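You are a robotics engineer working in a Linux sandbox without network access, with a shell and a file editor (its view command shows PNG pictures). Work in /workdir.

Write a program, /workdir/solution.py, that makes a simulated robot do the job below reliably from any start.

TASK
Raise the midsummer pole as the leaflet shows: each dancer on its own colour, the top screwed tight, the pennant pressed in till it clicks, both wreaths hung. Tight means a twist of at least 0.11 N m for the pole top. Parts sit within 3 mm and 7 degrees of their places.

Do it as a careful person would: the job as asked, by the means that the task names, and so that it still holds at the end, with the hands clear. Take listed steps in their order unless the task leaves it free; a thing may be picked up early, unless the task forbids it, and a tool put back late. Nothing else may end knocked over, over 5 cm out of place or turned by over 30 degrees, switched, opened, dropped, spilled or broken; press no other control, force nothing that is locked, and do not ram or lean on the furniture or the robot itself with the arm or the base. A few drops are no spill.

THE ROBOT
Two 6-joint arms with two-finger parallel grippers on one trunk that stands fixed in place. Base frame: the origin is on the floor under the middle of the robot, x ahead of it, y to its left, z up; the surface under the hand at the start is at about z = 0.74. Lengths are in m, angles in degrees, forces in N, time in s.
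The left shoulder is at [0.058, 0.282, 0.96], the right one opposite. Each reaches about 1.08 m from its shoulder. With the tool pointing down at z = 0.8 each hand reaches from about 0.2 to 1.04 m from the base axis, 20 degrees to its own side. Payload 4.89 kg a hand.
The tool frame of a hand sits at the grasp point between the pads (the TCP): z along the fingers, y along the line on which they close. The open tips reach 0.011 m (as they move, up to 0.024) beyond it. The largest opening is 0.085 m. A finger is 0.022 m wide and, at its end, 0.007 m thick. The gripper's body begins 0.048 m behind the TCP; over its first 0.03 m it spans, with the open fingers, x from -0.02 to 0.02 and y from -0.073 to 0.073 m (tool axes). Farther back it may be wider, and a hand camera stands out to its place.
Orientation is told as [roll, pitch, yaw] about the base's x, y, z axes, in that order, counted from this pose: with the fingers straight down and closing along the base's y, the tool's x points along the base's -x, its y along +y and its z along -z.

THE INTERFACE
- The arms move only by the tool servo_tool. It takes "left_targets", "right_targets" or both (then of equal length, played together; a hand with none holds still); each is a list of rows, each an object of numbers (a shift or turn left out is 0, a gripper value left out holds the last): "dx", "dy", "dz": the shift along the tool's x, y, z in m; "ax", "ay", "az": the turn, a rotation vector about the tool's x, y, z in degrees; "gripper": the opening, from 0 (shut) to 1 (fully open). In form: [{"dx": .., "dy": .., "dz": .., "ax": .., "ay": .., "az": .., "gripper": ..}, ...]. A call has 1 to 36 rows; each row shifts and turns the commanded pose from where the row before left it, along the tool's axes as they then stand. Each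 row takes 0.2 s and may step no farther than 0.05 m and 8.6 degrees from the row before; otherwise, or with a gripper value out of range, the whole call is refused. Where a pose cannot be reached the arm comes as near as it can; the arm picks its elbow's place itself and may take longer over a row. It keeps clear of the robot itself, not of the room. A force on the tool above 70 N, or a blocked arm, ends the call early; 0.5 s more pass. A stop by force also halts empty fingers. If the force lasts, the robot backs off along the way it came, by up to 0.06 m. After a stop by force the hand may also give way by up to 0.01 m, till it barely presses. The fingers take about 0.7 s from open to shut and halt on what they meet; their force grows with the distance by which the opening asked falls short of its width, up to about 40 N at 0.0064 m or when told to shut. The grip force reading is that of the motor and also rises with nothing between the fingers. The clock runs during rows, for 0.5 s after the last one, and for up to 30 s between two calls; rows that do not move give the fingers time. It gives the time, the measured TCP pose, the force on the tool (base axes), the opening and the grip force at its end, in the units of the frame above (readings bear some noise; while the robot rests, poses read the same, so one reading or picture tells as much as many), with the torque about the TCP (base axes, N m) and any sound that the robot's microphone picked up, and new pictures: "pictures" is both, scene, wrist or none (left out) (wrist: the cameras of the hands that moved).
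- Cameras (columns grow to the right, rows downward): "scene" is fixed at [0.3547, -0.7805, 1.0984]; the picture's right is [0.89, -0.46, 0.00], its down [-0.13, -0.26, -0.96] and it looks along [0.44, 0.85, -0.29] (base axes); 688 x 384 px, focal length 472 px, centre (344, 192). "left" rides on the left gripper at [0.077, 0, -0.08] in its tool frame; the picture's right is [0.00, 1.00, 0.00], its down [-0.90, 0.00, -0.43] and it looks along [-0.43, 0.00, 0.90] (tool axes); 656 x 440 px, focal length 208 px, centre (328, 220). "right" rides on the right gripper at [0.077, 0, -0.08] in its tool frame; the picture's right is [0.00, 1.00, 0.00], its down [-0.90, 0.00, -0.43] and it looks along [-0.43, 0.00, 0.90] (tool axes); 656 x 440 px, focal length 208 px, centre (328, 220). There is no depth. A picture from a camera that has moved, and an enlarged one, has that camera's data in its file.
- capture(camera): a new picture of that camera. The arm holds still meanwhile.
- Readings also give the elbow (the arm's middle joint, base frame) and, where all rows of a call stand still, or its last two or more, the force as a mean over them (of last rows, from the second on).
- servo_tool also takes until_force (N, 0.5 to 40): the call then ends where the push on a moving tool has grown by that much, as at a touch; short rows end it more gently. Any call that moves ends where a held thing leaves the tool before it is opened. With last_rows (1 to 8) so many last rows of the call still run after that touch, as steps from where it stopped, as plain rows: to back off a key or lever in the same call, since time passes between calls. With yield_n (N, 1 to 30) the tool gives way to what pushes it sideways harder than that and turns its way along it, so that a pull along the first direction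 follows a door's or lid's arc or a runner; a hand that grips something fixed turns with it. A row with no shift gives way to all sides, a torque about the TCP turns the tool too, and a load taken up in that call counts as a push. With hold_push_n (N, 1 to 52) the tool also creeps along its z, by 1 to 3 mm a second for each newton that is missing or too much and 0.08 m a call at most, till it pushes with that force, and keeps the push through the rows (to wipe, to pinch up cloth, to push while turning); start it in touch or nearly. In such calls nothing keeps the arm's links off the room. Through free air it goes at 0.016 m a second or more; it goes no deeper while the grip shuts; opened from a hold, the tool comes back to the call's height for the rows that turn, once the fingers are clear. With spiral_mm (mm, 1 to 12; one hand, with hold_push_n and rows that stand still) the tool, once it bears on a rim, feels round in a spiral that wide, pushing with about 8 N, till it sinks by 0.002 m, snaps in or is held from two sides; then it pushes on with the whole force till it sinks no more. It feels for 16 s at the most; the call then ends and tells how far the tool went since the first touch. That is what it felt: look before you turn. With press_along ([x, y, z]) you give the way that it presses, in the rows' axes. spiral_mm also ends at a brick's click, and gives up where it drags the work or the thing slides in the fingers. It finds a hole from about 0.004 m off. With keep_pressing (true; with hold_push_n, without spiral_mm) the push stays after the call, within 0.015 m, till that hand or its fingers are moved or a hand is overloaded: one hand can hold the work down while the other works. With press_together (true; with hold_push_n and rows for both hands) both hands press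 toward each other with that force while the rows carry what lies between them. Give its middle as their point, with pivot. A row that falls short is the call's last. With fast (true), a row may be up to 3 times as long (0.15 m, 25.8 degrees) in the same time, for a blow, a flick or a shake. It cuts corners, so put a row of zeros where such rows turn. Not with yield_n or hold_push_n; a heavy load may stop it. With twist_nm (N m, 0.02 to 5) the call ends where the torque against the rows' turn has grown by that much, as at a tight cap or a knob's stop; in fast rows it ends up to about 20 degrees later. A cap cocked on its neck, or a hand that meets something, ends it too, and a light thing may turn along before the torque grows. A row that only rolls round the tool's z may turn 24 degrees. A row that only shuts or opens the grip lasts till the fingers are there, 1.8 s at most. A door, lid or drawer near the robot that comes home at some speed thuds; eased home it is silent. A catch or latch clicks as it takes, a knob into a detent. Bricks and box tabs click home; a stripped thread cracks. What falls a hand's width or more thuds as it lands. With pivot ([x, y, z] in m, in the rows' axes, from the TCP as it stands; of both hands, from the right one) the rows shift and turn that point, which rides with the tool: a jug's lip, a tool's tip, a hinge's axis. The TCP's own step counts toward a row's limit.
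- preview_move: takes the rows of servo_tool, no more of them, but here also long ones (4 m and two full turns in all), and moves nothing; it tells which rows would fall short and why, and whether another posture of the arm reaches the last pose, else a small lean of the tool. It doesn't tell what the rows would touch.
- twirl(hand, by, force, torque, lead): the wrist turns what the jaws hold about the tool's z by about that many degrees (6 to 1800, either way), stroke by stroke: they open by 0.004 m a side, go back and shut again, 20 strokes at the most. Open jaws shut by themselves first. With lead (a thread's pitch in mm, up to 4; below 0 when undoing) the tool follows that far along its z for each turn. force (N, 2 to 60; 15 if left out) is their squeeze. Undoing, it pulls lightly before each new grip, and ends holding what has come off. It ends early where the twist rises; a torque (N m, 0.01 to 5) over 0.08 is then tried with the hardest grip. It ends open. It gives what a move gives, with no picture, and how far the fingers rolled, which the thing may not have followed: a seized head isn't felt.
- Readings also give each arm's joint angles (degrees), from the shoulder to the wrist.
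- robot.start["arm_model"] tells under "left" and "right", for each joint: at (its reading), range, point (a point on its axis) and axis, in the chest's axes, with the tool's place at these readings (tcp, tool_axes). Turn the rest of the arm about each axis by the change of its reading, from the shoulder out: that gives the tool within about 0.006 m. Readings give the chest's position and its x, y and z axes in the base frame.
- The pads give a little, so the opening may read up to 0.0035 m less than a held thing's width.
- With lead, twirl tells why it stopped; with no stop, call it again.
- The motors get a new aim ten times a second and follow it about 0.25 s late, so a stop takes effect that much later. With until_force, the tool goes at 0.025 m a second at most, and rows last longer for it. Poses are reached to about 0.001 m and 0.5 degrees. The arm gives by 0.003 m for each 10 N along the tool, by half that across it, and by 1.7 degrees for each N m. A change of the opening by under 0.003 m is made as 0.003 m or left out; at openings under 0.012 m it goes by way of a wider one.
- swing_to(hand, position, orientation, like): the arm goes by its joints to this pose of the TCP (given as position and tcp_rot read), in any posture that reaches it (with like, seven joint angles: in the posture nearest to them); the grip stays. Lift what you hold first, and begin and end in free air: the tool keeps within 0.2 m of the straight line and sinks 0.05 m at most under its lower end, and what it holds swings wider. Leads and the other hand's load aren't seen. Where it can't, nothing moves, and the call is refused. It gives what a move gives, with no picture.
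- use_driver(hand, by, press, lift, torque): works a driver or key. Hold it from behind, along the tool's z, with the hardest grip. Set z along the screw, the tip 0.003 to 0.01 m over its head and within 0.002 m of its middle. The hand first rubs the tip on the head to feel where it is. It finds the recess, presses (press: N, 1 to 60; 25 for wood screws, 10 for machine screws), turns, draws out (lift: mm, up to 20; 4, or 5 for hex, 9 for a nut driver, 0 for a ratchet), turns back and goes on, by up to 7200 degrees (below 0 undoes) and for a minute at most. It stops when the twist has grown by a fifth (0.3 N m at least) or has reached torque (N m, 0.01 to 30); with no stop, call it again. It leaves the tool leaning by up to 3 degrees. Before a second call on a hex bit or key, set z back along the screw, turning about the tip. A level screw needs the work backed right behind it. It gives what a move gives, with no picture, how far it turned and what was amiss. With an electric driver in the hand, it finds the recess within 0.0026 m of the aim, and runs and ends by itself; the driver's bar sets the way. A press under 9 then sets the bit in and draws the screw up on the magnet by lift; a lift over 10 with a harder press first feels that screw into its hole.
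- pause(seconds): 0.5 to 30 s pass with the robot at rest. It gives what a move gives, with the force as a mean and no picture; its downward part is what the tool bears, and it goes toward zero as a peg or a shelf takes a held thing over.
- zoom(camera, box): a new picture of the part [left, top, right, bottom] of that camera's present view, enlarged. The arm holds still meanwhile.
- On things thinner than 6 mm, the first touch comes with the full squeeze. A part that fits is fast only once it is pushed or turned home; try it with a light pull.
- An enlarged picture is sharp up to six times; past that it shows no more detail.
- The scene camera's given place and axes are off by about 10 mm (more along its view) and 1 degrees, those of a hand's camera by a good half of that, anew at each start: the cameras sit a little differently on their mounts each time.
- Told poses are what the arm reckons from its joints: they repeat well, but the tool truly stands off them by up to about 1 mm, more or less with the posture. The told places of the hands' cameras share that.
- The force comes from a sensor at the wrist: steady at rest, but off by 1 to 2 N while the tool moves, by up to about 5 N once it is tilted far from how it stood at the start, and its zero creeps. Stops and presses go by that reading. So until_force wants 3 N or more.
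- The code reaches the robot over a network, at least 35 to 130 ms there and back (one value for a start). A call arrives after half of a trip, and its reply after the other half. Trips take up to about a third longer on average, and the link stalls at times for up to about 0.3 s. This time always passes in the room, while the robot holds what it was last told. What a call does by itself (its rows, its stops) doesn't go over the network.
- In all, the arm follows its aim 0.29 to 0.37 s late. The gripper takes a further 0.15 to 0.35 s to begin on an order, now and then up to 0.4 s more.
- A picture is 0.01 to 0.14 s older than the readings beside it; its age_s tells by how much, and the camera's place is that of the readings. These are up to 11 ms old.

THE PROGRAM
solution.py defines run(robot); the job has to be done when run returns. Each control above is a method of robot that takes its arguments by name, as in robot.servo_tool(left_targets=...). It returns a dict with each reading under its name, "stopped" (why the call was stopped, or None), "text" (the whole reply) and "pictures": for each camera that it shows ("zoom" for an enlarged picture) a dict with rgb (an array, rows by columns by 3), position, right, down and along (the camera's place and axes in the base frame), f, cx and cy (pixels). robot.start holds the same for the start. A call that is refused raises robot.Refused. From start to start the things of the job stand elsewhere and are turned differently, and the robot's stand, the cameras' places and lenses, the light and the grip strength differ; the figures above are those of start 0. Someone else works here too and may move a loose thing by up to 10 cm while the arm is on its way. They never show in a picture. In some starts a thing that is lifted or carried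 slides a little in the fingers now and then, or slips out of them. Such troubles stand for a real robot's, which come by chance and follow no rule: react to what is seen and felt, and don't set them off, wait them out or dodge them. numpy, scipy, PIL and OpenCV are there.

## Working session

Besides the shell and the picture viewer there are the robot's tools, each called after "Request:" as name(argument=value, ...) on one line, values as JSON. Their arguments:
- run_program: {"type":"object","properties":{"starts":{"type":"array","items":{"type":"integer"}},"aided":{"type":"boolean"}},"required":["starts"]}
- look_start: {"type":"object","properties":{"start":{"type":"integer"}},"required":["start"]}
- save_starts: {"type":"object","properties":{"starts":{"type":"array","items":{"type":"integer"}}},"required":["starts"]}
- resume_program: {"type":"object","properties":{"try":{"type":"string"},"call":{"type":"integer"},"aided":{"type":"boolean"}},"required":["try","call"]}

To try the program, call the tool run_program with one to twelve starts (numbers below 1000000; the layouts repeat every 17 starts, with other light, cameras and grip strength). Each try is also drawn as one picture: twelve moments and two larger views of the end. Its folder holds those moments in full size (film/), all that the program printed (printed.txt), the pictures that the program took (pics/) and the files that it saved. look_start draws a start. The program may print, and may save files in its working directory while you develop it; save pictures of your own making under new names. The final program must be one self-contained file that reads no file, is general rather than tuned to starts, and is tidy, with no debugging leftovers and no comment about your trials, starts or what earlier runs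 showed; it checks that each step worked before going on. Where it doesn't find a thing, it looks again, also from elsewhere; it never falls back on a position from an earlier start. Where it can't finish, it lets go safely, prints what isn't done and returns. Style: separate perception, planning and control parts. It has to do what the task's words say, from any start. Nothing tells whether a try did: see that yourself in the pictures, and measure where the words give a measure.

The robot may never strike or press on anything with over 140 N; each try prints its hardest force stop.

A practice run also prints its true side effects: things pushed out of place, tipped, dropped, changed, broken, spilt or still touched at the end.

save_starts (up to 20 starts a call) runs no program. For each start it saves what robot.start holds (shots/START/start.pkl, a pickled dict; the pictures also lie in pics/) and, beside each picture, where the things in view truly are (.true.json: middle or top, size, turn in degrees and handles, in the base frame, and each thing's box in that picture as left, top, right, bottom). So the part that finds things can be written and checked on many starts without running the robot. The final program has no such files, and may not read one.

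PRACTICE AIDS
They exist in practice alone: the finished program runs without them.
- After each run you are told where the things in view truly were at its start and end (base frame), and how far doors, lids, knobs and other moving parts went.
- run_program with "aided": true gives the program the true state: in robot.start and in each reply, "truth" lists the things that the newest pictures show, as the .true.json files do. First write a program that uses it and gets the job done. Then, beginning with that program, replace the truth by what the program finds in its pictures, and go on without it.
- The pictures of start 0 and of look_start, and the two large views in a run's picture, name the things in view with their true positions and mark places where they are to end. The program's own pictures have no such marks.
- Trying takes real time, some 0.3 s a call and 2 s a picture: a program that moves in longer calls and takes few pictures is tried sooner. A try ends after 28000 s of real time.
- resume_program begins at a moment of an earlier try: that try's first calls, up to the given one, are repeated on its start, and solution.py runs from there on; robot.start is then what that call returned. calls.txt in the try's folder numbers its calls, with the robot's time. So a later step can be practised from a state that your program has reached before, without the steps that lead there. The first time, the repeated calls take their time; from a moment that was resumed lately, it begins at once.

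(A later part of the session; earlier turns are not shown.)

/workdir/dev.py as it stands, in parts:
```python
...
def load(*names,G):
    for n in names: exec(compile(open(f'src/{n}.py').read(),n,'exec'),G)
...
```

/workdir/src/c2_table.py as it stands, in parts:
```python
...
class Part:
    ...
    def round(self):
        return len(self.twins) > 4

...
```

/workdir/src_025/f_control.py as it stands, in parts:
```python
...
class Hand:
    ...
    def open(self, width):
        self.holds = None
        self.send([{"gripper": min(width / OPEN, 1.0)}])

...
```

View /workdir/runs/026_start228/film.png

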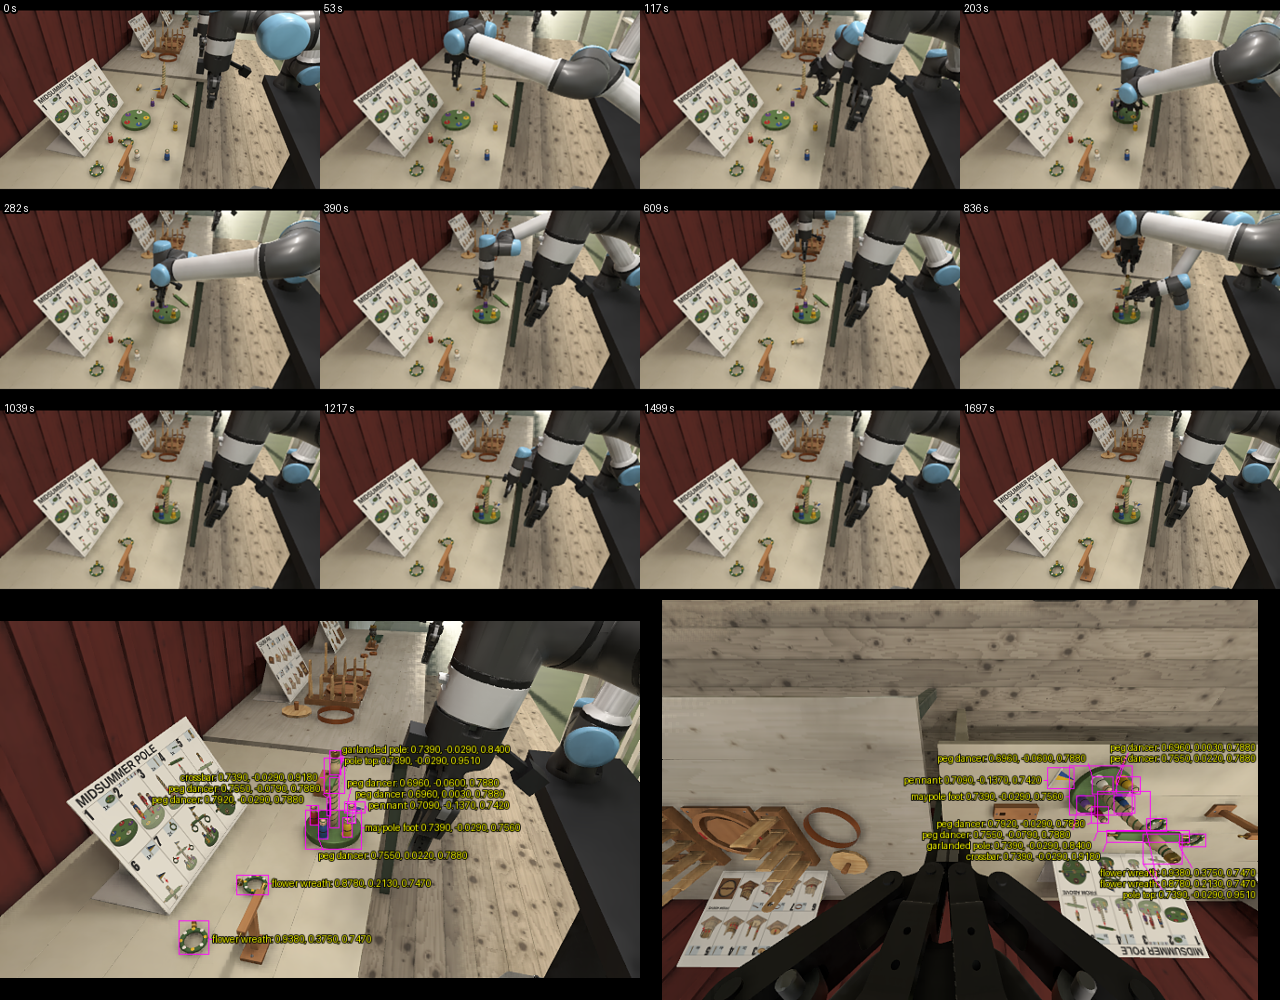

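View /workdir/runs/026_start246/film.png

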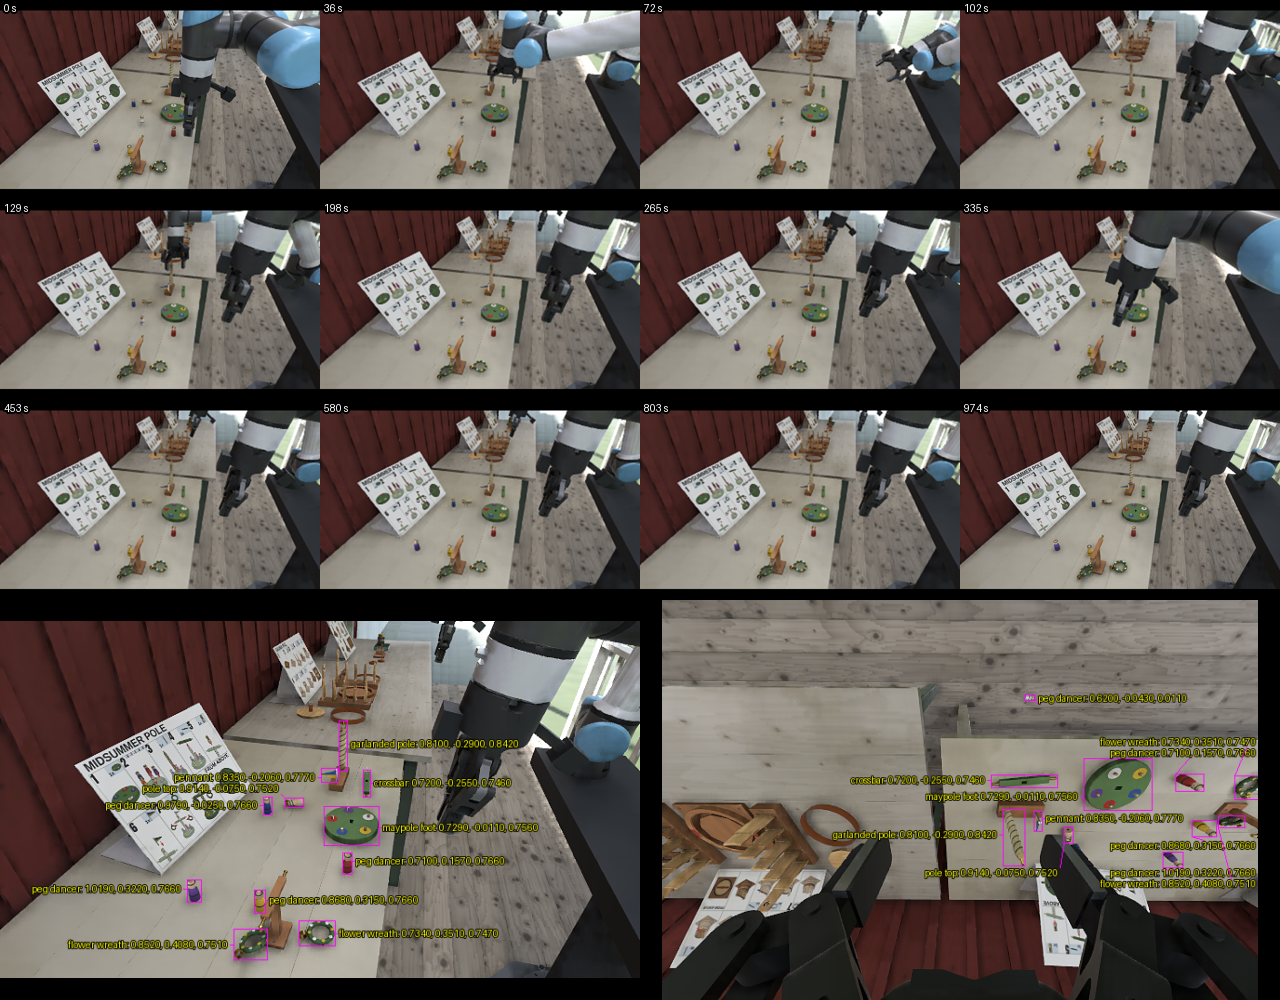

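View /workdir/runs/026_start264/film.png

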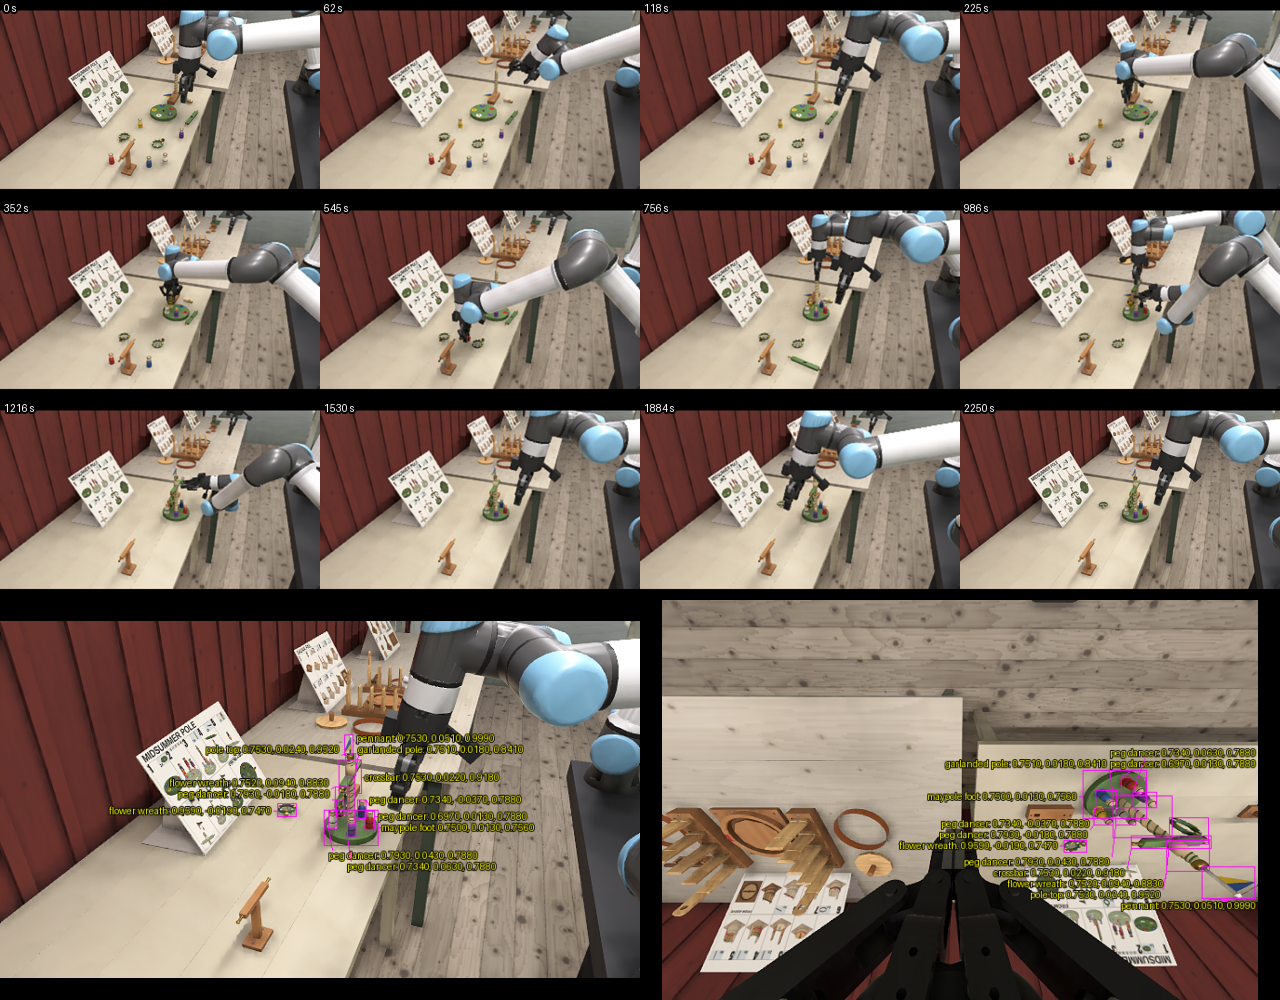

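```bash
cd /workdir; ls -ld --time-style=full-iso runs/026_* | awk '{print $7,$9}'; for s in 174 228 264; do echo; ls runs/026_start$s/pics | grep png | tr '\n' ' ' | tail -c 1700; done; cat mont.py; cat runs/026_start174/pics/$(ls runs/026_start174/pics | grep json | tail -1)
```

```text
01:34:34.906960985 runs/026_start102
01:37:54.450952024 runs/026_start120
01:40:58.734943748 runs/026_start138
01:29:42.982974095 runs/026_start156
01:51:01.810916664 runs/026_start174
01:30:15.282972645 runs/026_start192
01:29:08.782975631 runs/026_start210
01:44:38.462933880 runs/026_start228
01:21:29.314996265 runs/026_start246
02:01:54.906887335 runs/026_start264
01:28:26.850977514 runs/026_start282
01:27:26.630980219 runs/026_start300

om.png 625_right.png 629_zoom.png 630_left.png 632_zoom.png 633_left.png 635_zoom.png 638_zoom.png 640_zoom.png 643_zoom.png 654_zoom.png 655_right.png 658_zoom.png 659_right.png 664_zoom.png 665_left.png 668_zoom.png 669_left.png 672_zoom.png 674_zoom.png 676_zoom.png 679_zoom.png 692_zoom.png 693_right.png 696_zoom.png 697_right.png 701_zoom.png 702_left.png 705_zoom.png 706_left.png 709_zoom.png 712_zoom.png 714_zoom.png 719_zoom.png 720_right.png 722_zoom.png 723_right.png 727_zoom.png 728_left.png 731_zoom.png 732_left.png 735_zoom.png 736_right.png 739_zoom.png 740_right.png 744_zoom.png 745_left.png 747_zoom.png 748_left.png 751_zoom.png 752_right.png 755_zoom.png 756_right.png 760_zoom.png 761_left.png 763_zoom.png 764_left.png 768_zoom.png 769_right.png 772_zoom.png 773_right.png 776_zoom.png 777_left.png 779_zoom.png 780_left.png 783_zoom.png 784_right.png 786_zoom.png 787_right.png 791_zoom.png 792_left.png 794_zoom.png 795_left.png 798_zoom.png 799_right.png 802_zoom.png 803_right.png 808_zoom.png 809_left.png 811_zoom.png 812_left.png 817_zoom.png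 818_right.png 821_zoom.png 822_right.png 826_zoom.png 827_left.png 830_zoom.png 831_left.png 834_zoom.png 835_right.png 838_zoom.png 839_right.png 843_zoom.png 844_left.png 846_zoom.png 847_left.png 852_zoom.png 853_right.png 855_zoom.png 856_right.png 861_zoom.png 862_left.png 864_zoom.png 865_left.png 869_zoom.png 870_right.png 872_zoom.png 873_right.png 876_zoom.png 877_left.png 879_zoom.png 880_left.png 883_zoom.png 884_right.png 886_zoom.png 887_right.png 890_zoom.png 891_left.png 893_zoom.png 894_left.png 897_zoom.png 898_right.png 900_zoom.png 901_right.png 906_zoom.png 907_left.png 909_zoom.png 910_left.png 
om.png 614_right.png 617_zoom.png 618_left.png 620_zoom.png 621_left.png 624_zoom.png 626_zoom.png 628_zoom.png 631_zoom.png 641_zoom.png 642_right.png 645_zoom.png 646_right.png 649_zoom.png 650_left.png 652_zoom.png 653_left.png 657_zoom.png 659_zoom.png 661_zoom.png 664_zoom.png 675_zoom.png 676_right.png 679_zoom.png 680_right.png 683_zoom.png 684_left.png 686_zoom.png 687_left.png 691_zoom.png 694_zoom.png 696_zoom.png 700_zoom.png 701_right.png 704_zoom.png 705_right.png 709_zoom.png 710_left.png 712_zoom.png 713_left.png 717_zoom.png 718_right.png 721_zoom.png 722_right.png 727_zoom.png 728_left.png 731_zoom.png 732_left.png 735_zoom.png 736_right.png 739_zoom.png 740_right.png 746_zoom.png 747_left.png 749_zoom.png 750_left.png 754_zoom.png 755_right.png 758_zoom.png 759_right.png 763_zoom.png 764_left.png 766_zoom.png 767_left.png 770_zoom.png 771_right.png 774_zoom.png 775_right.png 779_zoom.png 780_left.png 782_zoom.png 783_left.png 788_zoom.png 789_right.png 791_zoom.png 792_right.png 795_zoom.png 796_left.png 798_zoom.png 799_left.png 802_zoom.png 803_right.png 806_zoom.png 807_right.png 810_zoom.png 811_left.png 814_zoom.png 815_left.png 819_zoom.png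 820_right.png 822_zoom.png 823_right.png 826_zoom.png 827_left.png 829_zoom.png 830_left.png 834_zoom.png 835_right.png 837_zoom.png 838_right.png 841_zoom.png 842_left.png 844_zoom.png 845_left.png 848_zoom.png 849_right.png 851_zoom.png 852_right.png 855_zoom.png 856_left.png 858_zoom.png 859_left.png 862_zoom.png 863_right.png 866_zoom.png 867_right.png 870_zoom.png 871_left.png 873_zoom.png 874_left.png 878_zoom.png 879_right.png 881_zoom.png 882_right.png 886_zoom.png 887_left.png 889_zoom.png 890_left.png 
6_zoom.png 567_zoom.png 570_zoom.png 571_zoom.png 579_zoom.png 583_zoom.png 597_zoom.png 601_zoom.png 609_zoom.png 610_zoom.png 612_zoom.png 613_zoom.png 620_zoom.png 623_zoom.png 626_zoom.png 627_zoom.png 635_zoom.png 638_zoom.png 639_zoom.png 647_zoom.png 650_zoom.png 656_zoom.png 660_zoom.png 668_zoom.png 669_zoom.png 671_zoom.png 672_zoom.png 684_zoom.png 685_zoom.png 692_zoom.png 695_zoom.png 699_zoom.png 704_zoom.png 705_right.png 707_zoom.png 708_right.png 712_zoom.png 713_left.png 715_zoom.png 716_left.png 721_zoom.png 723_zoom.png 725_zoom.png 728_zoom.png 737_zoom.png 738_right.png 741_zoom.png 742_right.png 746_zoom.png 747_left.png 749_zoom.png 750_left.png 753_zoom.png 755_zoom.png 758_zoom.png 763_zoom.png 771_zoom.png 772_zoom.png 774_zoom.png 775_zoom.png 782_zoom.png 785_zoom.png 786_zoom.png 793_zoom.png 796_zoom.png 800_zoom.png 802_zoom.png 803_right.png 805_zoom.png 806_right.png 809_zoom.png 810_left.png 812_zoom.png 813_left.png 817_zoom.png 819_zoom.png 821_zoom.png 824_zoom.png 833_zoom.png 834_right.png 836_zoom.png 837_right.png 842_zoom.png 843_left.png 845_zoom.png 846_left.png 848_zoom.png 850_zoom.png 852_zoom.png 856_zoom.png 862_zoom.png 868_zoom.png 872_zoom.png 879_zoom.png 880_zoom.png 882_zoom.png 883_zoom.png 891_zoom.png 894_zoom.png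 895_zoom.png 902_zoom.png 906_zoom.png 907_zoom.png 917_zoom.png 918_zoom.png 925_zoom.png 928_zoom.png 929_zoom.png 936_zoom.png 939_zoom.png 940_zoom.png 952_zoom.png 953_right.png 955_zoom.png 956_right.png 960_zoom.png 961_left.png 963_zoom.png 964_left.png 967_zoom.png 970_zoom.png 973_zoom.png 983_zoom.png 984_right.png 986_zoom.png 987_right.png 990_zoom.png 991_left.png 995_zoom.png 996_left.png import sys
from PIL import Image, ImageDraw
def mont(files,out,cols=3,scale=1.0,label=True):
    ims=[Image.open(f).convert('RGB') if isinstance(f,str) else Image.fromarray(f) for f in files]
    ims=[m.resize((int(m.width*scale),int(m.height*scale)),Image.LANCZOS) if scale!=1 else m for m in ims]
    w=max(m.width for m in ims);h=max(m.height for m in ims)
    W=Image.new('RGB',(w*cols,h*((len(ims)+cols-1)//cols)))
    for i,m in enumerate(ims):
        if label and isinstance(files[i],str): ImageDraw.Draw(m).text((3,3),files[i].split('/')[-1],fill=(255,0,255))
        W.paste(m,(w*(i%cols),h*(i//cols)))
    W.save(out)
if __name__=='__main__':
    mont(sys.argv[3:],'tmp/m.png',int(sys.argv[1]),float(sys.argv[2]))
{"position": [0.6034, 0.4692, 1.1556], "right": [-0.0008, 1.0, 0.0029], "down": [0.7476, -0.0014, 0.6641], "along": [0.6641, 0.0027, -0.7476], "f": 207.5, "cx": 328.0, "cy": 220.0, "age_s": 0.126}
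```

```bash
cd /workdir && cat src/d2_sight.py
```

```text
# =============================================================================
# PERCEPTION: the hand cameras' mounts, and where the things are
# =============================================================================
SEARCH_ORDER = [*FIXTURES, "foot", *list(DANCERS)[:-1], "crossbar", *WREATHS, "pole", "pennant", "top", "white dancer"]
SEEN, SURE = 0.6, 1.1       # the least merit of a fit: where the thing is expected, and where it is not
COARSE, FINE = (0.012, 0.006, 0.003, 0.0015, 0.0008, 0.0005), (0.003, 0.0015, 0.0008, 0.0005)

# How far a pose may be off: three shifts and three turns.
ON_LEVEL = (0.005, 0.005, 0.0001, 0.2, 0.2, 6)      # lying on the table (base axes)
KEYED = (0.002, 0.002, 0.0001, 0.7, 0.7, 0.02)      # standing in a square hole (base axes)
IN_SEAT = (0.002, 0.002, 0.0001, 0.7, 0.7, 2)       # fitted (base axes)
SHAKEN = (0.005, 0.005, 0.0015, 0.7, 0.7, 6)        # fitted, on a foot that may have been pushed (base axes)
ANYHOW = (0.006, 0.006, 0.006, 8, 8, 8)
FIRM = (0.0015, 0.001, 0.0003, 1, 0.3, 3)           # held as it was taken (tool axes)
SLID = (0.006, 0.001, 0.006, 1, 12, 1)              # moved between the pads (tool axes)


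def merit_of(found):
    return np.nan_to_num(found.score) + found.support if found else 0.0


def screened(views, scene, *left_out):
    """The views, told which of the known things may stand in the way."""
    for view in views:
        view.screens = view.in_hand + scene.others(*left_out)
    return views


def fit_part(views, name, frame, spread, reaches=COARSE[1:], axes=np.eye(3), pivot=None):
    """Fits a part's pose; a round one keeps its spin, whichever way its pattern faces."""
    part = PARTS[name]
    spin = 40.0 * (len(part.looks) > 1 or name == "pole" and abs(frame[2, 2]) < 0.5)
    if name == "pole" and abs(frame[:3, 2] @ axes[:, 2]) < 0.85:
        spin = max(spin, 6.0)
    found = max((fit(views, part.model, frame @ look, spread, reaches, axes, pivot, spin) for look in part.looks),
                key=merit_of)
    found.frame = part.nearest(frame, found.frame)
    return found


def fit_nearby(views, name, frame, spread):
    """Fits a part's pose, starting from places round the given one as well if that proves poor."""
    found = fit_part(views, name, frame, spread, pivot=frame[:3, 3])
    if found.proof < 0.5 and spread[0] > 0.004:
        starts = [shifted(frame, 0.007 * level(angle)) for angle in range(0, 360, 60)]
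        best = max((fit_part(views, name, start, spread, COARSE, pivot=start[:3, 3]) for start in starts),
                   key=lambda other: merit_of(other) + other.proof)
        return best if best.proof > 0.5 and merit_of(best) > merit_of(found) + 0.1 else found
    return found


def region(low, high):
    return lambda points: ((points[:, :2] > low) & (points[:, :2] < high)).all(axis=1)


def around(place, distance):
    return region(place[:2] - distance, place[:2] + distance)


def sunk(scene, name, frame):
    """Whether a part at that pose would lie partly within the table or the foot."""
    if name not in ORDER or "foot" not in scene.frames:
        return False
    points = apply(inverse(scene.frames["foot"]) @ frame, PARTS[name].model.cloud)
    ground = np.where(np.hypot(*points[:, :2].T) < FOOT_RADIUS - 0.004, FOOT_TOP, 0)
    return (points[:, 2] < ground - 0.005).mean() > 0.05


def find(views, scene, name, allowed, fallen=False):
    """Seeks a thing that stands or lies on the table, within the allowed region. Gives its Fit, or None."""
    part, large = PARTS[name], name in FIXTURES
    rests = [shifted(rest, scene.table * Z) for rest in part.laid + part.fallen * fallen]
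    entries = search(views, part.model, rests, part.key, allowed, 0.007 if large else 0.003)
    if large and name != "rack":
        return Fit(entries[0][1], 1.0, entries[0][0]) if entries and entries[0][0] > 0.35 else None
    fits = [fit_part(views, name, frame, ON_LEVEL, COARSE[1:4]) for score, frame in entries[:5] if score > 0.25]
    best = max((found for found in fits if not sunk(scene, name, found.frame)), key=merit_of, default=None)
    if merit_of(best) < 0.7:
        return None
    if name == "pole" and best.frame[2, 2] > 0.9 and "rack" in scene.frames:
        place = np.r_[apply(best.frame, part.model.centre)[:2], rests[0][2, 3]]
        best = fit_part(views, name, pose(place, scene.frames["rack"][:3, :3]), KEYED, COARSE[1:4])
    best.frame = part.squared(best.frame)
    return best


def find_tumbled(views, scene, name, allowed):
    """Seeks a part that may be propped up in any way, on the table or on the foot. Gives its Fit, or None."""
    part, entries, on_foot = PARTS[name], [], around(scene.frames["foot"][:3, 3], FOOT_RADIUS + 0.015)
    for height, where in ((0, allowed), (FOOT_TOP, lambda points: allowed(points) & on_foot(points))):
        rests = [shifted(rest, (scene.table + height) * Z) for rest in part.tumbled()]
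        entries += search(views, part.model, rests, part.key, where, each=30)
    entries = [entry for entry in distinct(part.model, entries, 0.006, 14) if entry[0] > 0.25]
    rough = sorted((fit(views, part.model, frame, ANYHOW, COARSE[:3]) for _, frame in entries), key=merit_of)
    fits = [fit_part(views, name, found.frame, ANYHOW) for found in rough[-4:]]
    best = max((found for found in fits if not sunk(scene, name, found.frame)), key=merit_of, default=None)
    if merit_of(best) < 0.8:
        return None
    best.frame = part.squared(best.frame)
    return best


def find_anyhow(views, scene, name, allowed):
    """Seeks a part however it has come to lie; it is taken to lie flat unless it plainly doesn't."""
    flat = find(views, scene, name, allowed, fallen=True)
    if flat and flat.score > 0.85 and flat.support > 0.75:
        return flat
    tumbled = find_tumbled(views, scene, name, allowed)
    return tumbled if merit_of(tumbled) > merit_of(flat) + 0.1 else flat


def find_anywhere(views, scene, name, fallen):
    """Seeks a thing all over the table, but for the places where it has been looked for in vain."""
    def allowed(points):
        vain = [around(place, 0.03)(points) for other, place in scene.mirages if other == name]
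        return region((0.6, -0.55), (1.3, 0.85) if name in FIXTURES else (1.1, 0.7))(points) & ~np.any(vain, axis=0)

    found = find(screened(views, scene), scene, name, allowed, fallen)
    if fallen and name in ORDER and "foot" in scene.frames and merit_of(found) < SURE:
        return max((found, find_tumbled(views, scene, name, allowed)), key=merit_of)
    return found


def find_seated(views, scene, name):
    """The part's Fit if the views show it in its place (a pennant any way round, and at any depth), else None."""
    views, seats = screened(views, scene, name), scene.seats(name)[0][:1]
    if name == "pennant":
        seats = [shifted(seats[0] @ spin, rise * Z) for spin in spins(36) for rise in (0, PARTS[name].stiff)]
    score, seat = max(((np.nan_to_num(resemblance(views, PARTS[name].model, seat)), seat) for seat in seats),
                      key=lambda entry: entry[0])
    if score < 0.25:
        return None
    found = fit_part(views, name, seat, KEYED if name == "pole" else IN_SEAT)
    return found if found.score > 0.6 and merit_of(found) > SURE and gap(found.frame, seat)[0] < 0.005 else None


def looks_gone(views, scene, name):
    """Whether the views show plainly that a thing is not where it is believed to be."""
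    part = PARTS[name]
    views = screened(views, scene, name)
    if not resemblance(views, part.model, scene.frames[name]) < 0.4:
        return False
    found = fit_part(views, name, scene.frames[name], ON_LEVEL, COARSE[1:4])
    return merit_of(found) < 0.55 or gap(found.frame, scene.frames[name])[0] > 0.006


def calibrate(side, sightings, foot, height_spread):
    """A camera's mount, the errors of its arm's joints, and the foot's pose; None if the sightings do not agree.

    Each sighting is a told pose of the tool, and the foot's pose as the camera saw it from there."""
    def solved(x):
        frame = pose(foot[:3, 3] + x[10:13] * MM, turn(Z, x[13]) @ foot[:3, :3])
        return CAMERA @ pose(x[:3] * MM, turn(x[3:6])), np.r_[0, x[6:10], 0], frame

    def misses(x):
        mount, errors, frame = solved(x)
        offsets = [inverse(frame) @ corrected(side, tool, errors) @ mount @ seen for tool, seen in sightings]
        return np.array([np.r_[apply(offset, FOOT_TOP * Z) - FOOT_TOP * Z, turn_vector(offset[:3, :3])]
                         for offset in offsets])

    def weighed(x):
        spreads = np.repeat([8, 0.8, 0.3], [3, 3, 4])
        return np.r_[(misses(x) / np.repeat([0.0004, 0.15], 3)).ravel(), x[:10] / spreads, x[12] * MM / height_spread]

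    sightings = list(sightings)
    while len(sightings) > 4:
        x = least_squares(weighed, np.zeros(14), loss="soft_l1").x
        distances = np.linalg.norm(misses(x)[:, :3], axis=1)
        if distances.max() < 0.0015:
            return solved(x)
        del sightings[np.argmax(distances)]
    return None


def pose_in_hand(view, name, frame, touch):
    """Fits a held part, which may have slid or swung about the point where the pads touch it."""
    def worth(found):
        return found.proof + 0.5 * found.support - 6 * norm(apply(found.frame, touch) - pivot)

    axes, pivot = view.tool[:3, :3], apply(frame, touch)
    thin = name == "pennant" and abs(frame[:3, 1] @ axes[:, 1]) > 0.7
    view.gloom, view.screens = 2.0, [(SLIT, view.tool)] if thin else view.in_hand[:1]
    spread = FIRM[:5] + (0.1 if name == "pole" else FIRM[5],)
    firm = max((fit_part([view], name, frame @ pose(rot=turn(Z, twist)), spread, FINE, axes, pivot)
                for twist in ((0, 5, -5, 10, -10) if thin else (0,))), key=worth)
    if firm.support > 0.8 and firm.proof > (0.87 if thin else 0.72):
        return firm
    slides = [(0, 0), *itertools.product((0, -0.007, 0.007), (-0.004, 0.004, 0.011, 0.018)), (0.014, 0), (-0.014, 0)]
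    swings = (0, 5, -5, 12, -12) if name in ("pole", "pennant") else (0, 14, -14)
    guesses = [shifted(turned(frame, turn(axes[:, 1], swing), pivot), axes @ (x, 0, z))
               for (x, z), swing in itertools.product(slides, swings)]
    rough = [fit([view], PARTS[name].model, guess, SLID, (0.005, 0.003, 0.0015), axes, pivot) for guess in guesses]
    best = sorted(rough, key=worth)[-6:]
    slid = max((fit_part([view], name, found.frame, SLID, FINE, axes, pivot) for found in best), key=worth)
    return slid if slid.support > 0.6 and worth(slid) - worth(firm) > 0.1 else firm


def facing_of(view, frame):
    """The heading in which a standing dancer looks; None if neither of its eyes is in sight."""
    toward, angles = heading(view.eye - frame[:3, 3]), np.arange(-78, 79)
    band = [frame[:3, 3] + 0.0088 * level(toward + angle) + 0.043 * Z for angle in angles]
    bright = shade_of(view.colours(view.project(band)[0], 1))[:, 2]
    dip = np.maximum(np.minimum(bright[:-24], bright[24:]) - bright[12:-12] - 0.3, 0)
    marks, count = ndimage.label(dip)
    eyes = [np.average(angles[12:-12], weights=dip * (marks == mark)) for mark in range(1, count + 1)
            if dip[marks == mark].sum() > 0.6]
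    if len(eyes) == 2 and abs(eyes[1] - eyes[0] - EYES_APART) < 8:
        return toward + np.mean(eyes)
    return toward + eyes[0] + np.sign(eyes[0]) * EYES_APART / 2 if len(eyes) == 1 and abs(eyes[0]) > 15 else None


class Eye:
    """A hand's camera."""

    def __init__(self, robot, hand):
        self.robot, self.hand = robot, hand
        self.mount, self.calibrated = CAMERA, False
        picture = robot.capture(camera=hand.side)["pictures"][hand.side]
        self.table_colour, self.lens = None, View(picture, CAMERA, (1, 1, 1))

    def view(self, box=None):
        """A new picture: the whole, or the box (left, top, right, bottom) of it enlarged."""
        if box is None:
            picture = self.robot.capture(camera=self.hand.side)["pictures"][self.hand.side]
        else:
            picture = self.robot.zoom(camera=self.hand.side, box=[float(side) for side in box])["pictures"]["zoom"]
        if self.table_colour is None:
            self.table_colour = np.median(np.asarray(picture["rgb"])[100:380, 130:530, :3].reshape(-1, 3), axis=0)
        view = View(picture, self.hand.tool @ self.mount, self.table_colour)
        view.side, view.tool = self.hand.side, self.hand.tool
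        view.in_hand = [(fingers_model(self.hand.opening), view.tool)]
        if self.hand.holds:
            view.in_hand.append((PARTS[self.hand.holds].model, view.tool @ self.hand.held))
        return view

    def view_round(self, points, margin):
        """A new picture, enlarged round the points."""
        self.lens.camera = self.hand.tool @ self.mount
        pixels, depths = self.lens.project(points)
        pad, size = margin * self.lens.f / max(depths.mean(), 0.05), self.lens.size
        low, high = np.clip([pixels.min(axis=0) - pad, pixels.max(axis=0) + pad], 0, size)
        half = size / 2 * max(((high - low) / size).max(), 1 / 6)
        middle = np.clip((low + high) / 2, half, size - half)
        return self.view(None if half[0] > 0.47 * size[0] else np.r_[middle - half, middle + half])

    def view_of(self, name, frame, margin=0.012):
        """A new picture, enlarged round a thing."""
        view = self.view_round(apply(frame, PARTS[name].model.points), margin)
        view.gloom = 0.0 if name == "foot" else 0.6
        return view
```

```bash
cd /workdir/runs/026_start264/pics && python ../../../mont.py 2>/dev/null; cd /workdir && P=runs/026_start264/pics; python mont.py 4 0.5 $(for n in 660 668 669 671 672 684 685 692 695 699 721 723 725 728 753 755 758 763 771 772 774 775 782 785 786 793 796 800; do echo $P/${n}_zoom.png; done) && cp tmp/m.png tmp/m1.png; python mont.py 4 0.5 $(for n in 817 819 821 824 848 850 852 856 862 868 872 879 880 882 883 891 894 895 902 906 907 917 918 925 928 929 936 939 940 967 970 973; do echo $P/${n}_zoom.png; done) && cp tmp/m.png tmp/m2.png
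```

```text
(no output)
```

View /workdir/tmp/m1.png

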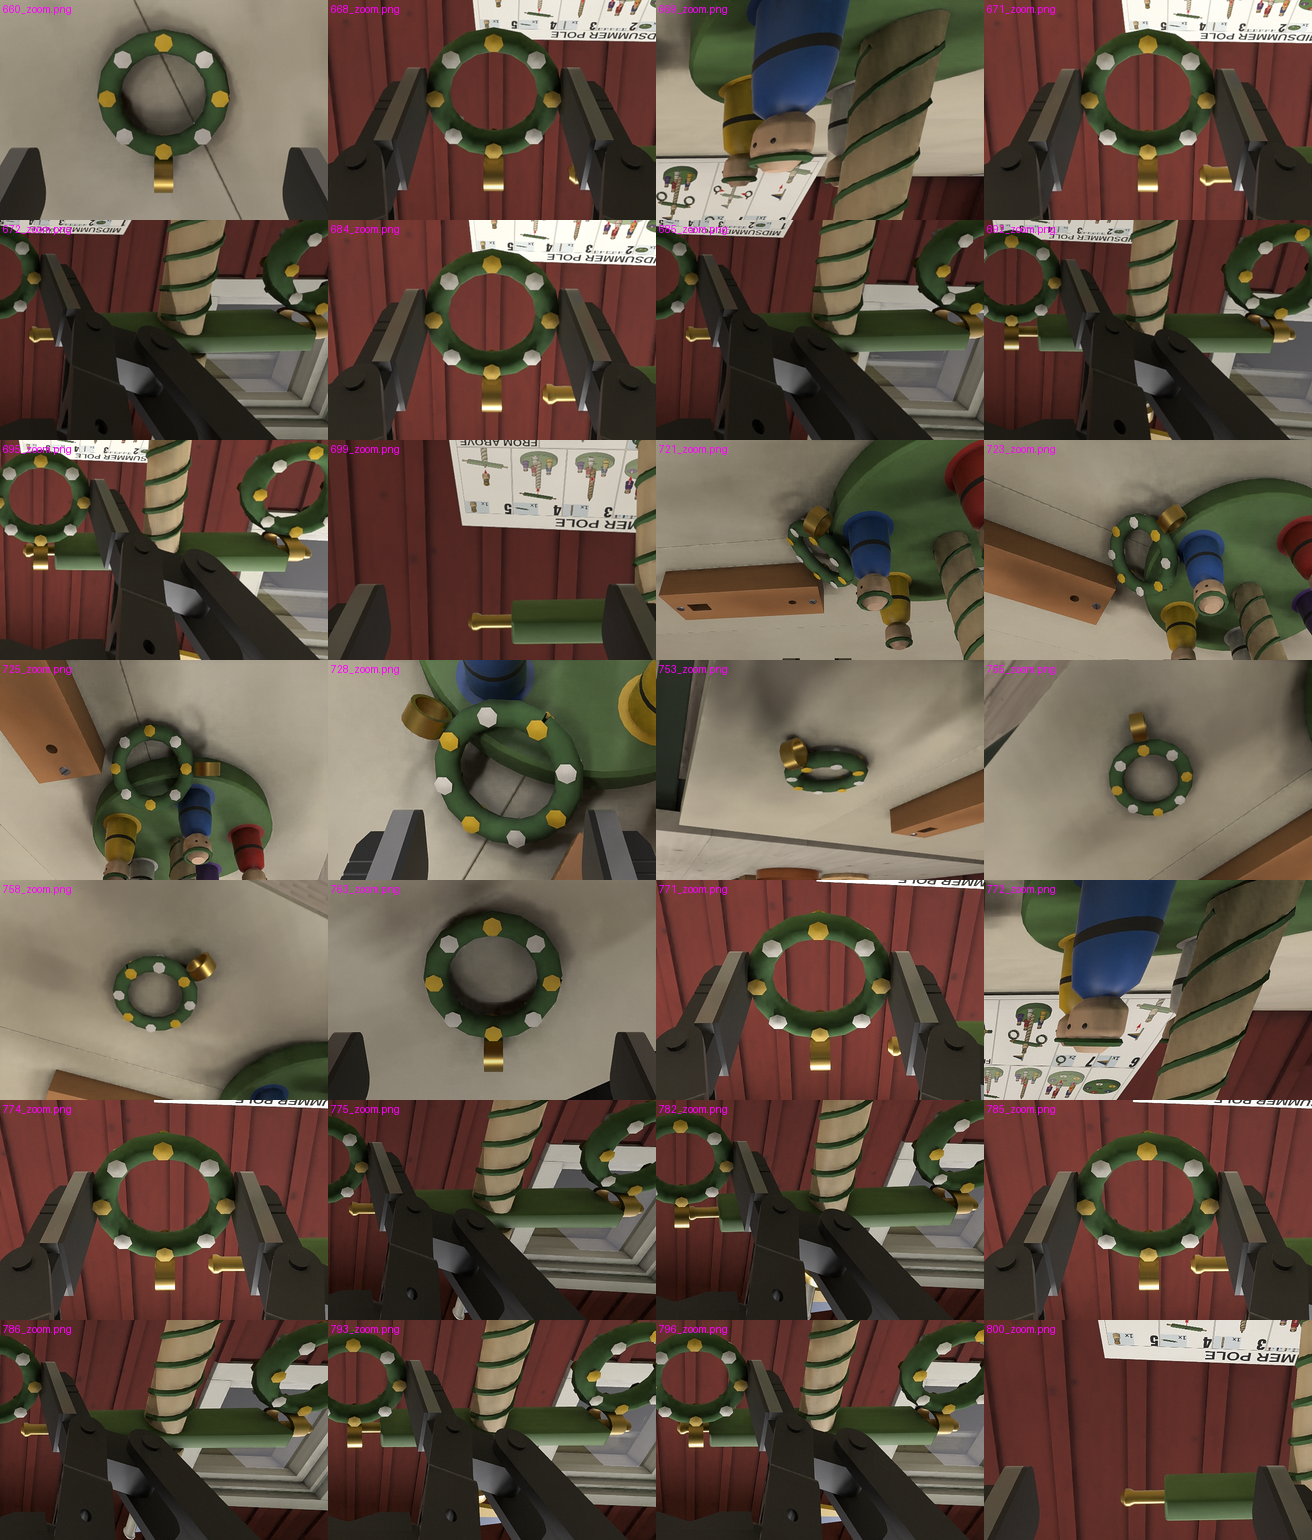

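View /workdir/tmp/m2.png

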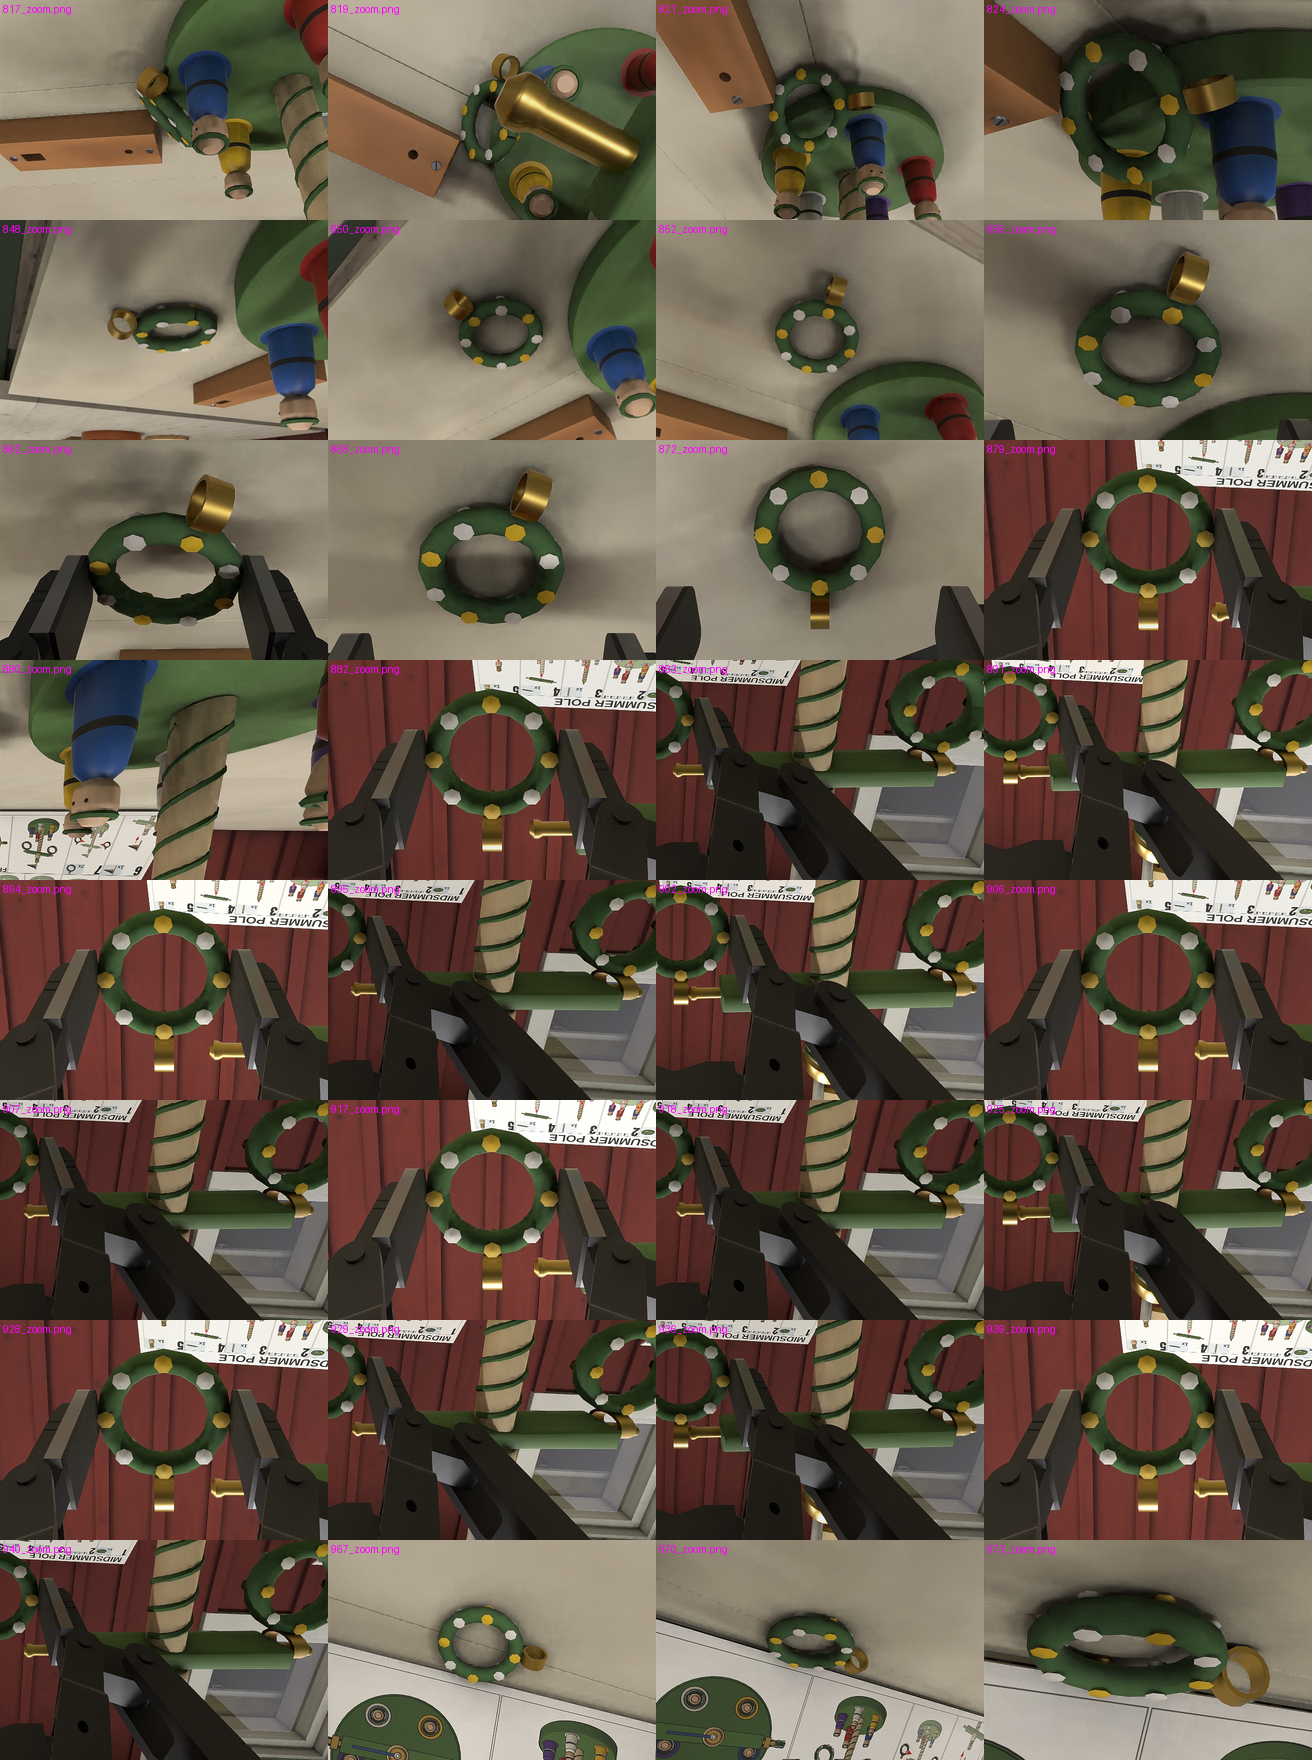

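```bash
cd /workdir && P=runs/026_start264/pics; Q=runs/026_start282/pics; ls $Q | grep png | tail -24 | tr '\n' ' '; ls $Q | grep png | sort -n | tail -22 | tr '\n' ' '; python - <<'E'
import json,numpy as np
np.set_printoptions(precision=4,suppress=True)
for n in (623,626,627,635,638,639,647,650,656,668,671,672,684,685,692,695,699,774,775,782,785,786,793,796,800,882,883,891,895,902,907,918,925,929,936,940):
    j=json.load(open(f'/workdir/runs/026_start264/pics/{n}_zoom.json')); print(n,np.array(j['position']),np.array(j['along']),round(j['f']))
E
python mont.py 2 1 $P/685_zoom.png $P/692_zoom.png $P/695_zoom.png $P/699_zoom.png $P/656_zoom.png $P/650_zoom.png
```

```text
510_zoom.png 517_zoom.png 518_zoom.png 520_zoom.png 521_zoom.png 528_zoom.png 531_zoom.png 535_zoom.png 538_zoom.png 547_zoom.png 548_zoom.png 550_zoom.png 551_zoom.png 556_zoom.png 559_zoom.png 563_zoom.png 567_zoom.png 568_right.png 572_zoom.png 573_right.png 577_zoom.png 578_left.png 580_zoom.png 581_left.png 518_zoom.png 520_zoom.png 521_zoom.png 528_zoom.png 531_zoom.png 535_zoom.png 538_zoom.png 547_zoom.png 548_zoom.png 550_zoom.png 551_zoom.png 556_zoom.png 559_zoom.png 563_zoom.png 567_zoom.png 568_right.png 572_zoom.png 573_right.png 577_zoom.png 578_left.png 580_zoom.png 581_left.png 623 [0.6492 0.0732 0.812 ] [ 0.9318 -0.0111  0.3629] 421
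626 [0.6498 0.1041 0.8124] [ 0.9317 -0.011   0.363 ] 590
627 [0.6498 0.1041 0.8124] [ 0.9317 -0.011   0.363 ] 429
635 [0.6476 0.0807 0.8095] [0.9284 0.003  0.3716] 427
638 [0.6478 0.102  0.8114] [0.9313 0.0014 0.3642] 590
639 [0.6478 0.102  0.8114] [0.9313 0.0014 0.3642] 428
647 [0.6501 0.0813 0.8132] [ 0.9314 -0.007   0.3641] 416
650 [0.6499 0.0732 0.8133] [ 0.9314 -0.007   0.3639] 419
656 [0.5994 0.072  0.8139] [ 0.933  -0.0117  0.3597] 789
668 [ 0.6354 -0.1121  0.8276] [ 0.9778 -0.0088  0.2093] 565
671 [ 0.6362 -0.1018  0.8278] [ 0.9778 -0.009   0.2093] 563
672 [ 0.6362 -0.1018  0.8278] [ 0.9778 -0.009   0.2093] 428
684 [ 0.6324 -0.0949  0.8273] [ 0.9775 -0.0313  0.2084] 563
685 [ 0.6325 -0.095   0.8273] [ 0.9775 -0.0313  0.2083] 426
692 [ 0.6291 -0.0642  0.8257] [ 0.9759 -0.0658  0.2081] 415
695 [ 0.6294 -0.0565  0.8264] [ 0.9758 -0.066   0.2081] 415
699 [ 0.5811 -0.0511  0.8345] [ 0.9759 -0.0656  0.2083] 776
774 [ 0.6419 -0.0879  0.812 ] [ 0.9293 -0.0547  0.3651] 624
775 [ 0.642 -0.088  0.812] [ 0.9293 -0.0547  0.3651] 448
782 [ 0.6437 -0.0685  0.8105] [ 0.9293 -0.0363  0.3676] 457
785 [ 0.6436 -0.0899  0.811 ] [ 0.9291 -0.0354  0.3683] 623
786 [ 0.6436 -0.0899  0.811 ] [ 0.9291 -0.0354  0.3682] 455
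793 [ 0.6447 -0.0688  0.8091] [ 0.9281 -0.0247  0.3716] 460
796 [ 0.6449 -0.061   0.8086] [ 0.9281 -0.0244  0.3714] 460
800 [ 0.5961 -0.0583  0.8093] [ 0.9281 -0.0246  0.3715] 832
882 [ 0.6278 -0.0857  0.8292] [ 0.9782 -0.0438  0.203 ] 603
883 [ 0.6278 -0.0857  0.8293] [ 0.9782 -0.0438  0.203 ] 438
891 [ 0.6303 -0.0646  0.829 ] [ 0.9772 -0.0514  0.2058] 438
895 [ 0.6299 -0.0859  0.8279] [ 0.9754 -0.0506  0.2144] 438
902 [ 0.6298 -0.0648  0.8274] [ 0.9769 -0.0374  0.2107] 444
907 [ 0.6313 -0.0867  0.8287] [ 0.9753 -0.0287  0.2189] 444
918 [ 0.6309 -0.0852  0.8297] [ 0.9758 -0.0279  0.2165] 442
925 [ 0.6327 -0.0648  0.8286] [ 0.9755 -0.0188  0.2192] 443
929 [ 0.6323 -0.0866  0.8302] [ 0.9756 -0.0174  0.219 ] 442
936 [ 0.6327 -0.0629  0.8304] [ 0.9758 -0.0177  0.2179] 444
940 [ 0.6325 -0.0835  0.8298] [ 0.9767 -0.0185  0.2142] 441
```

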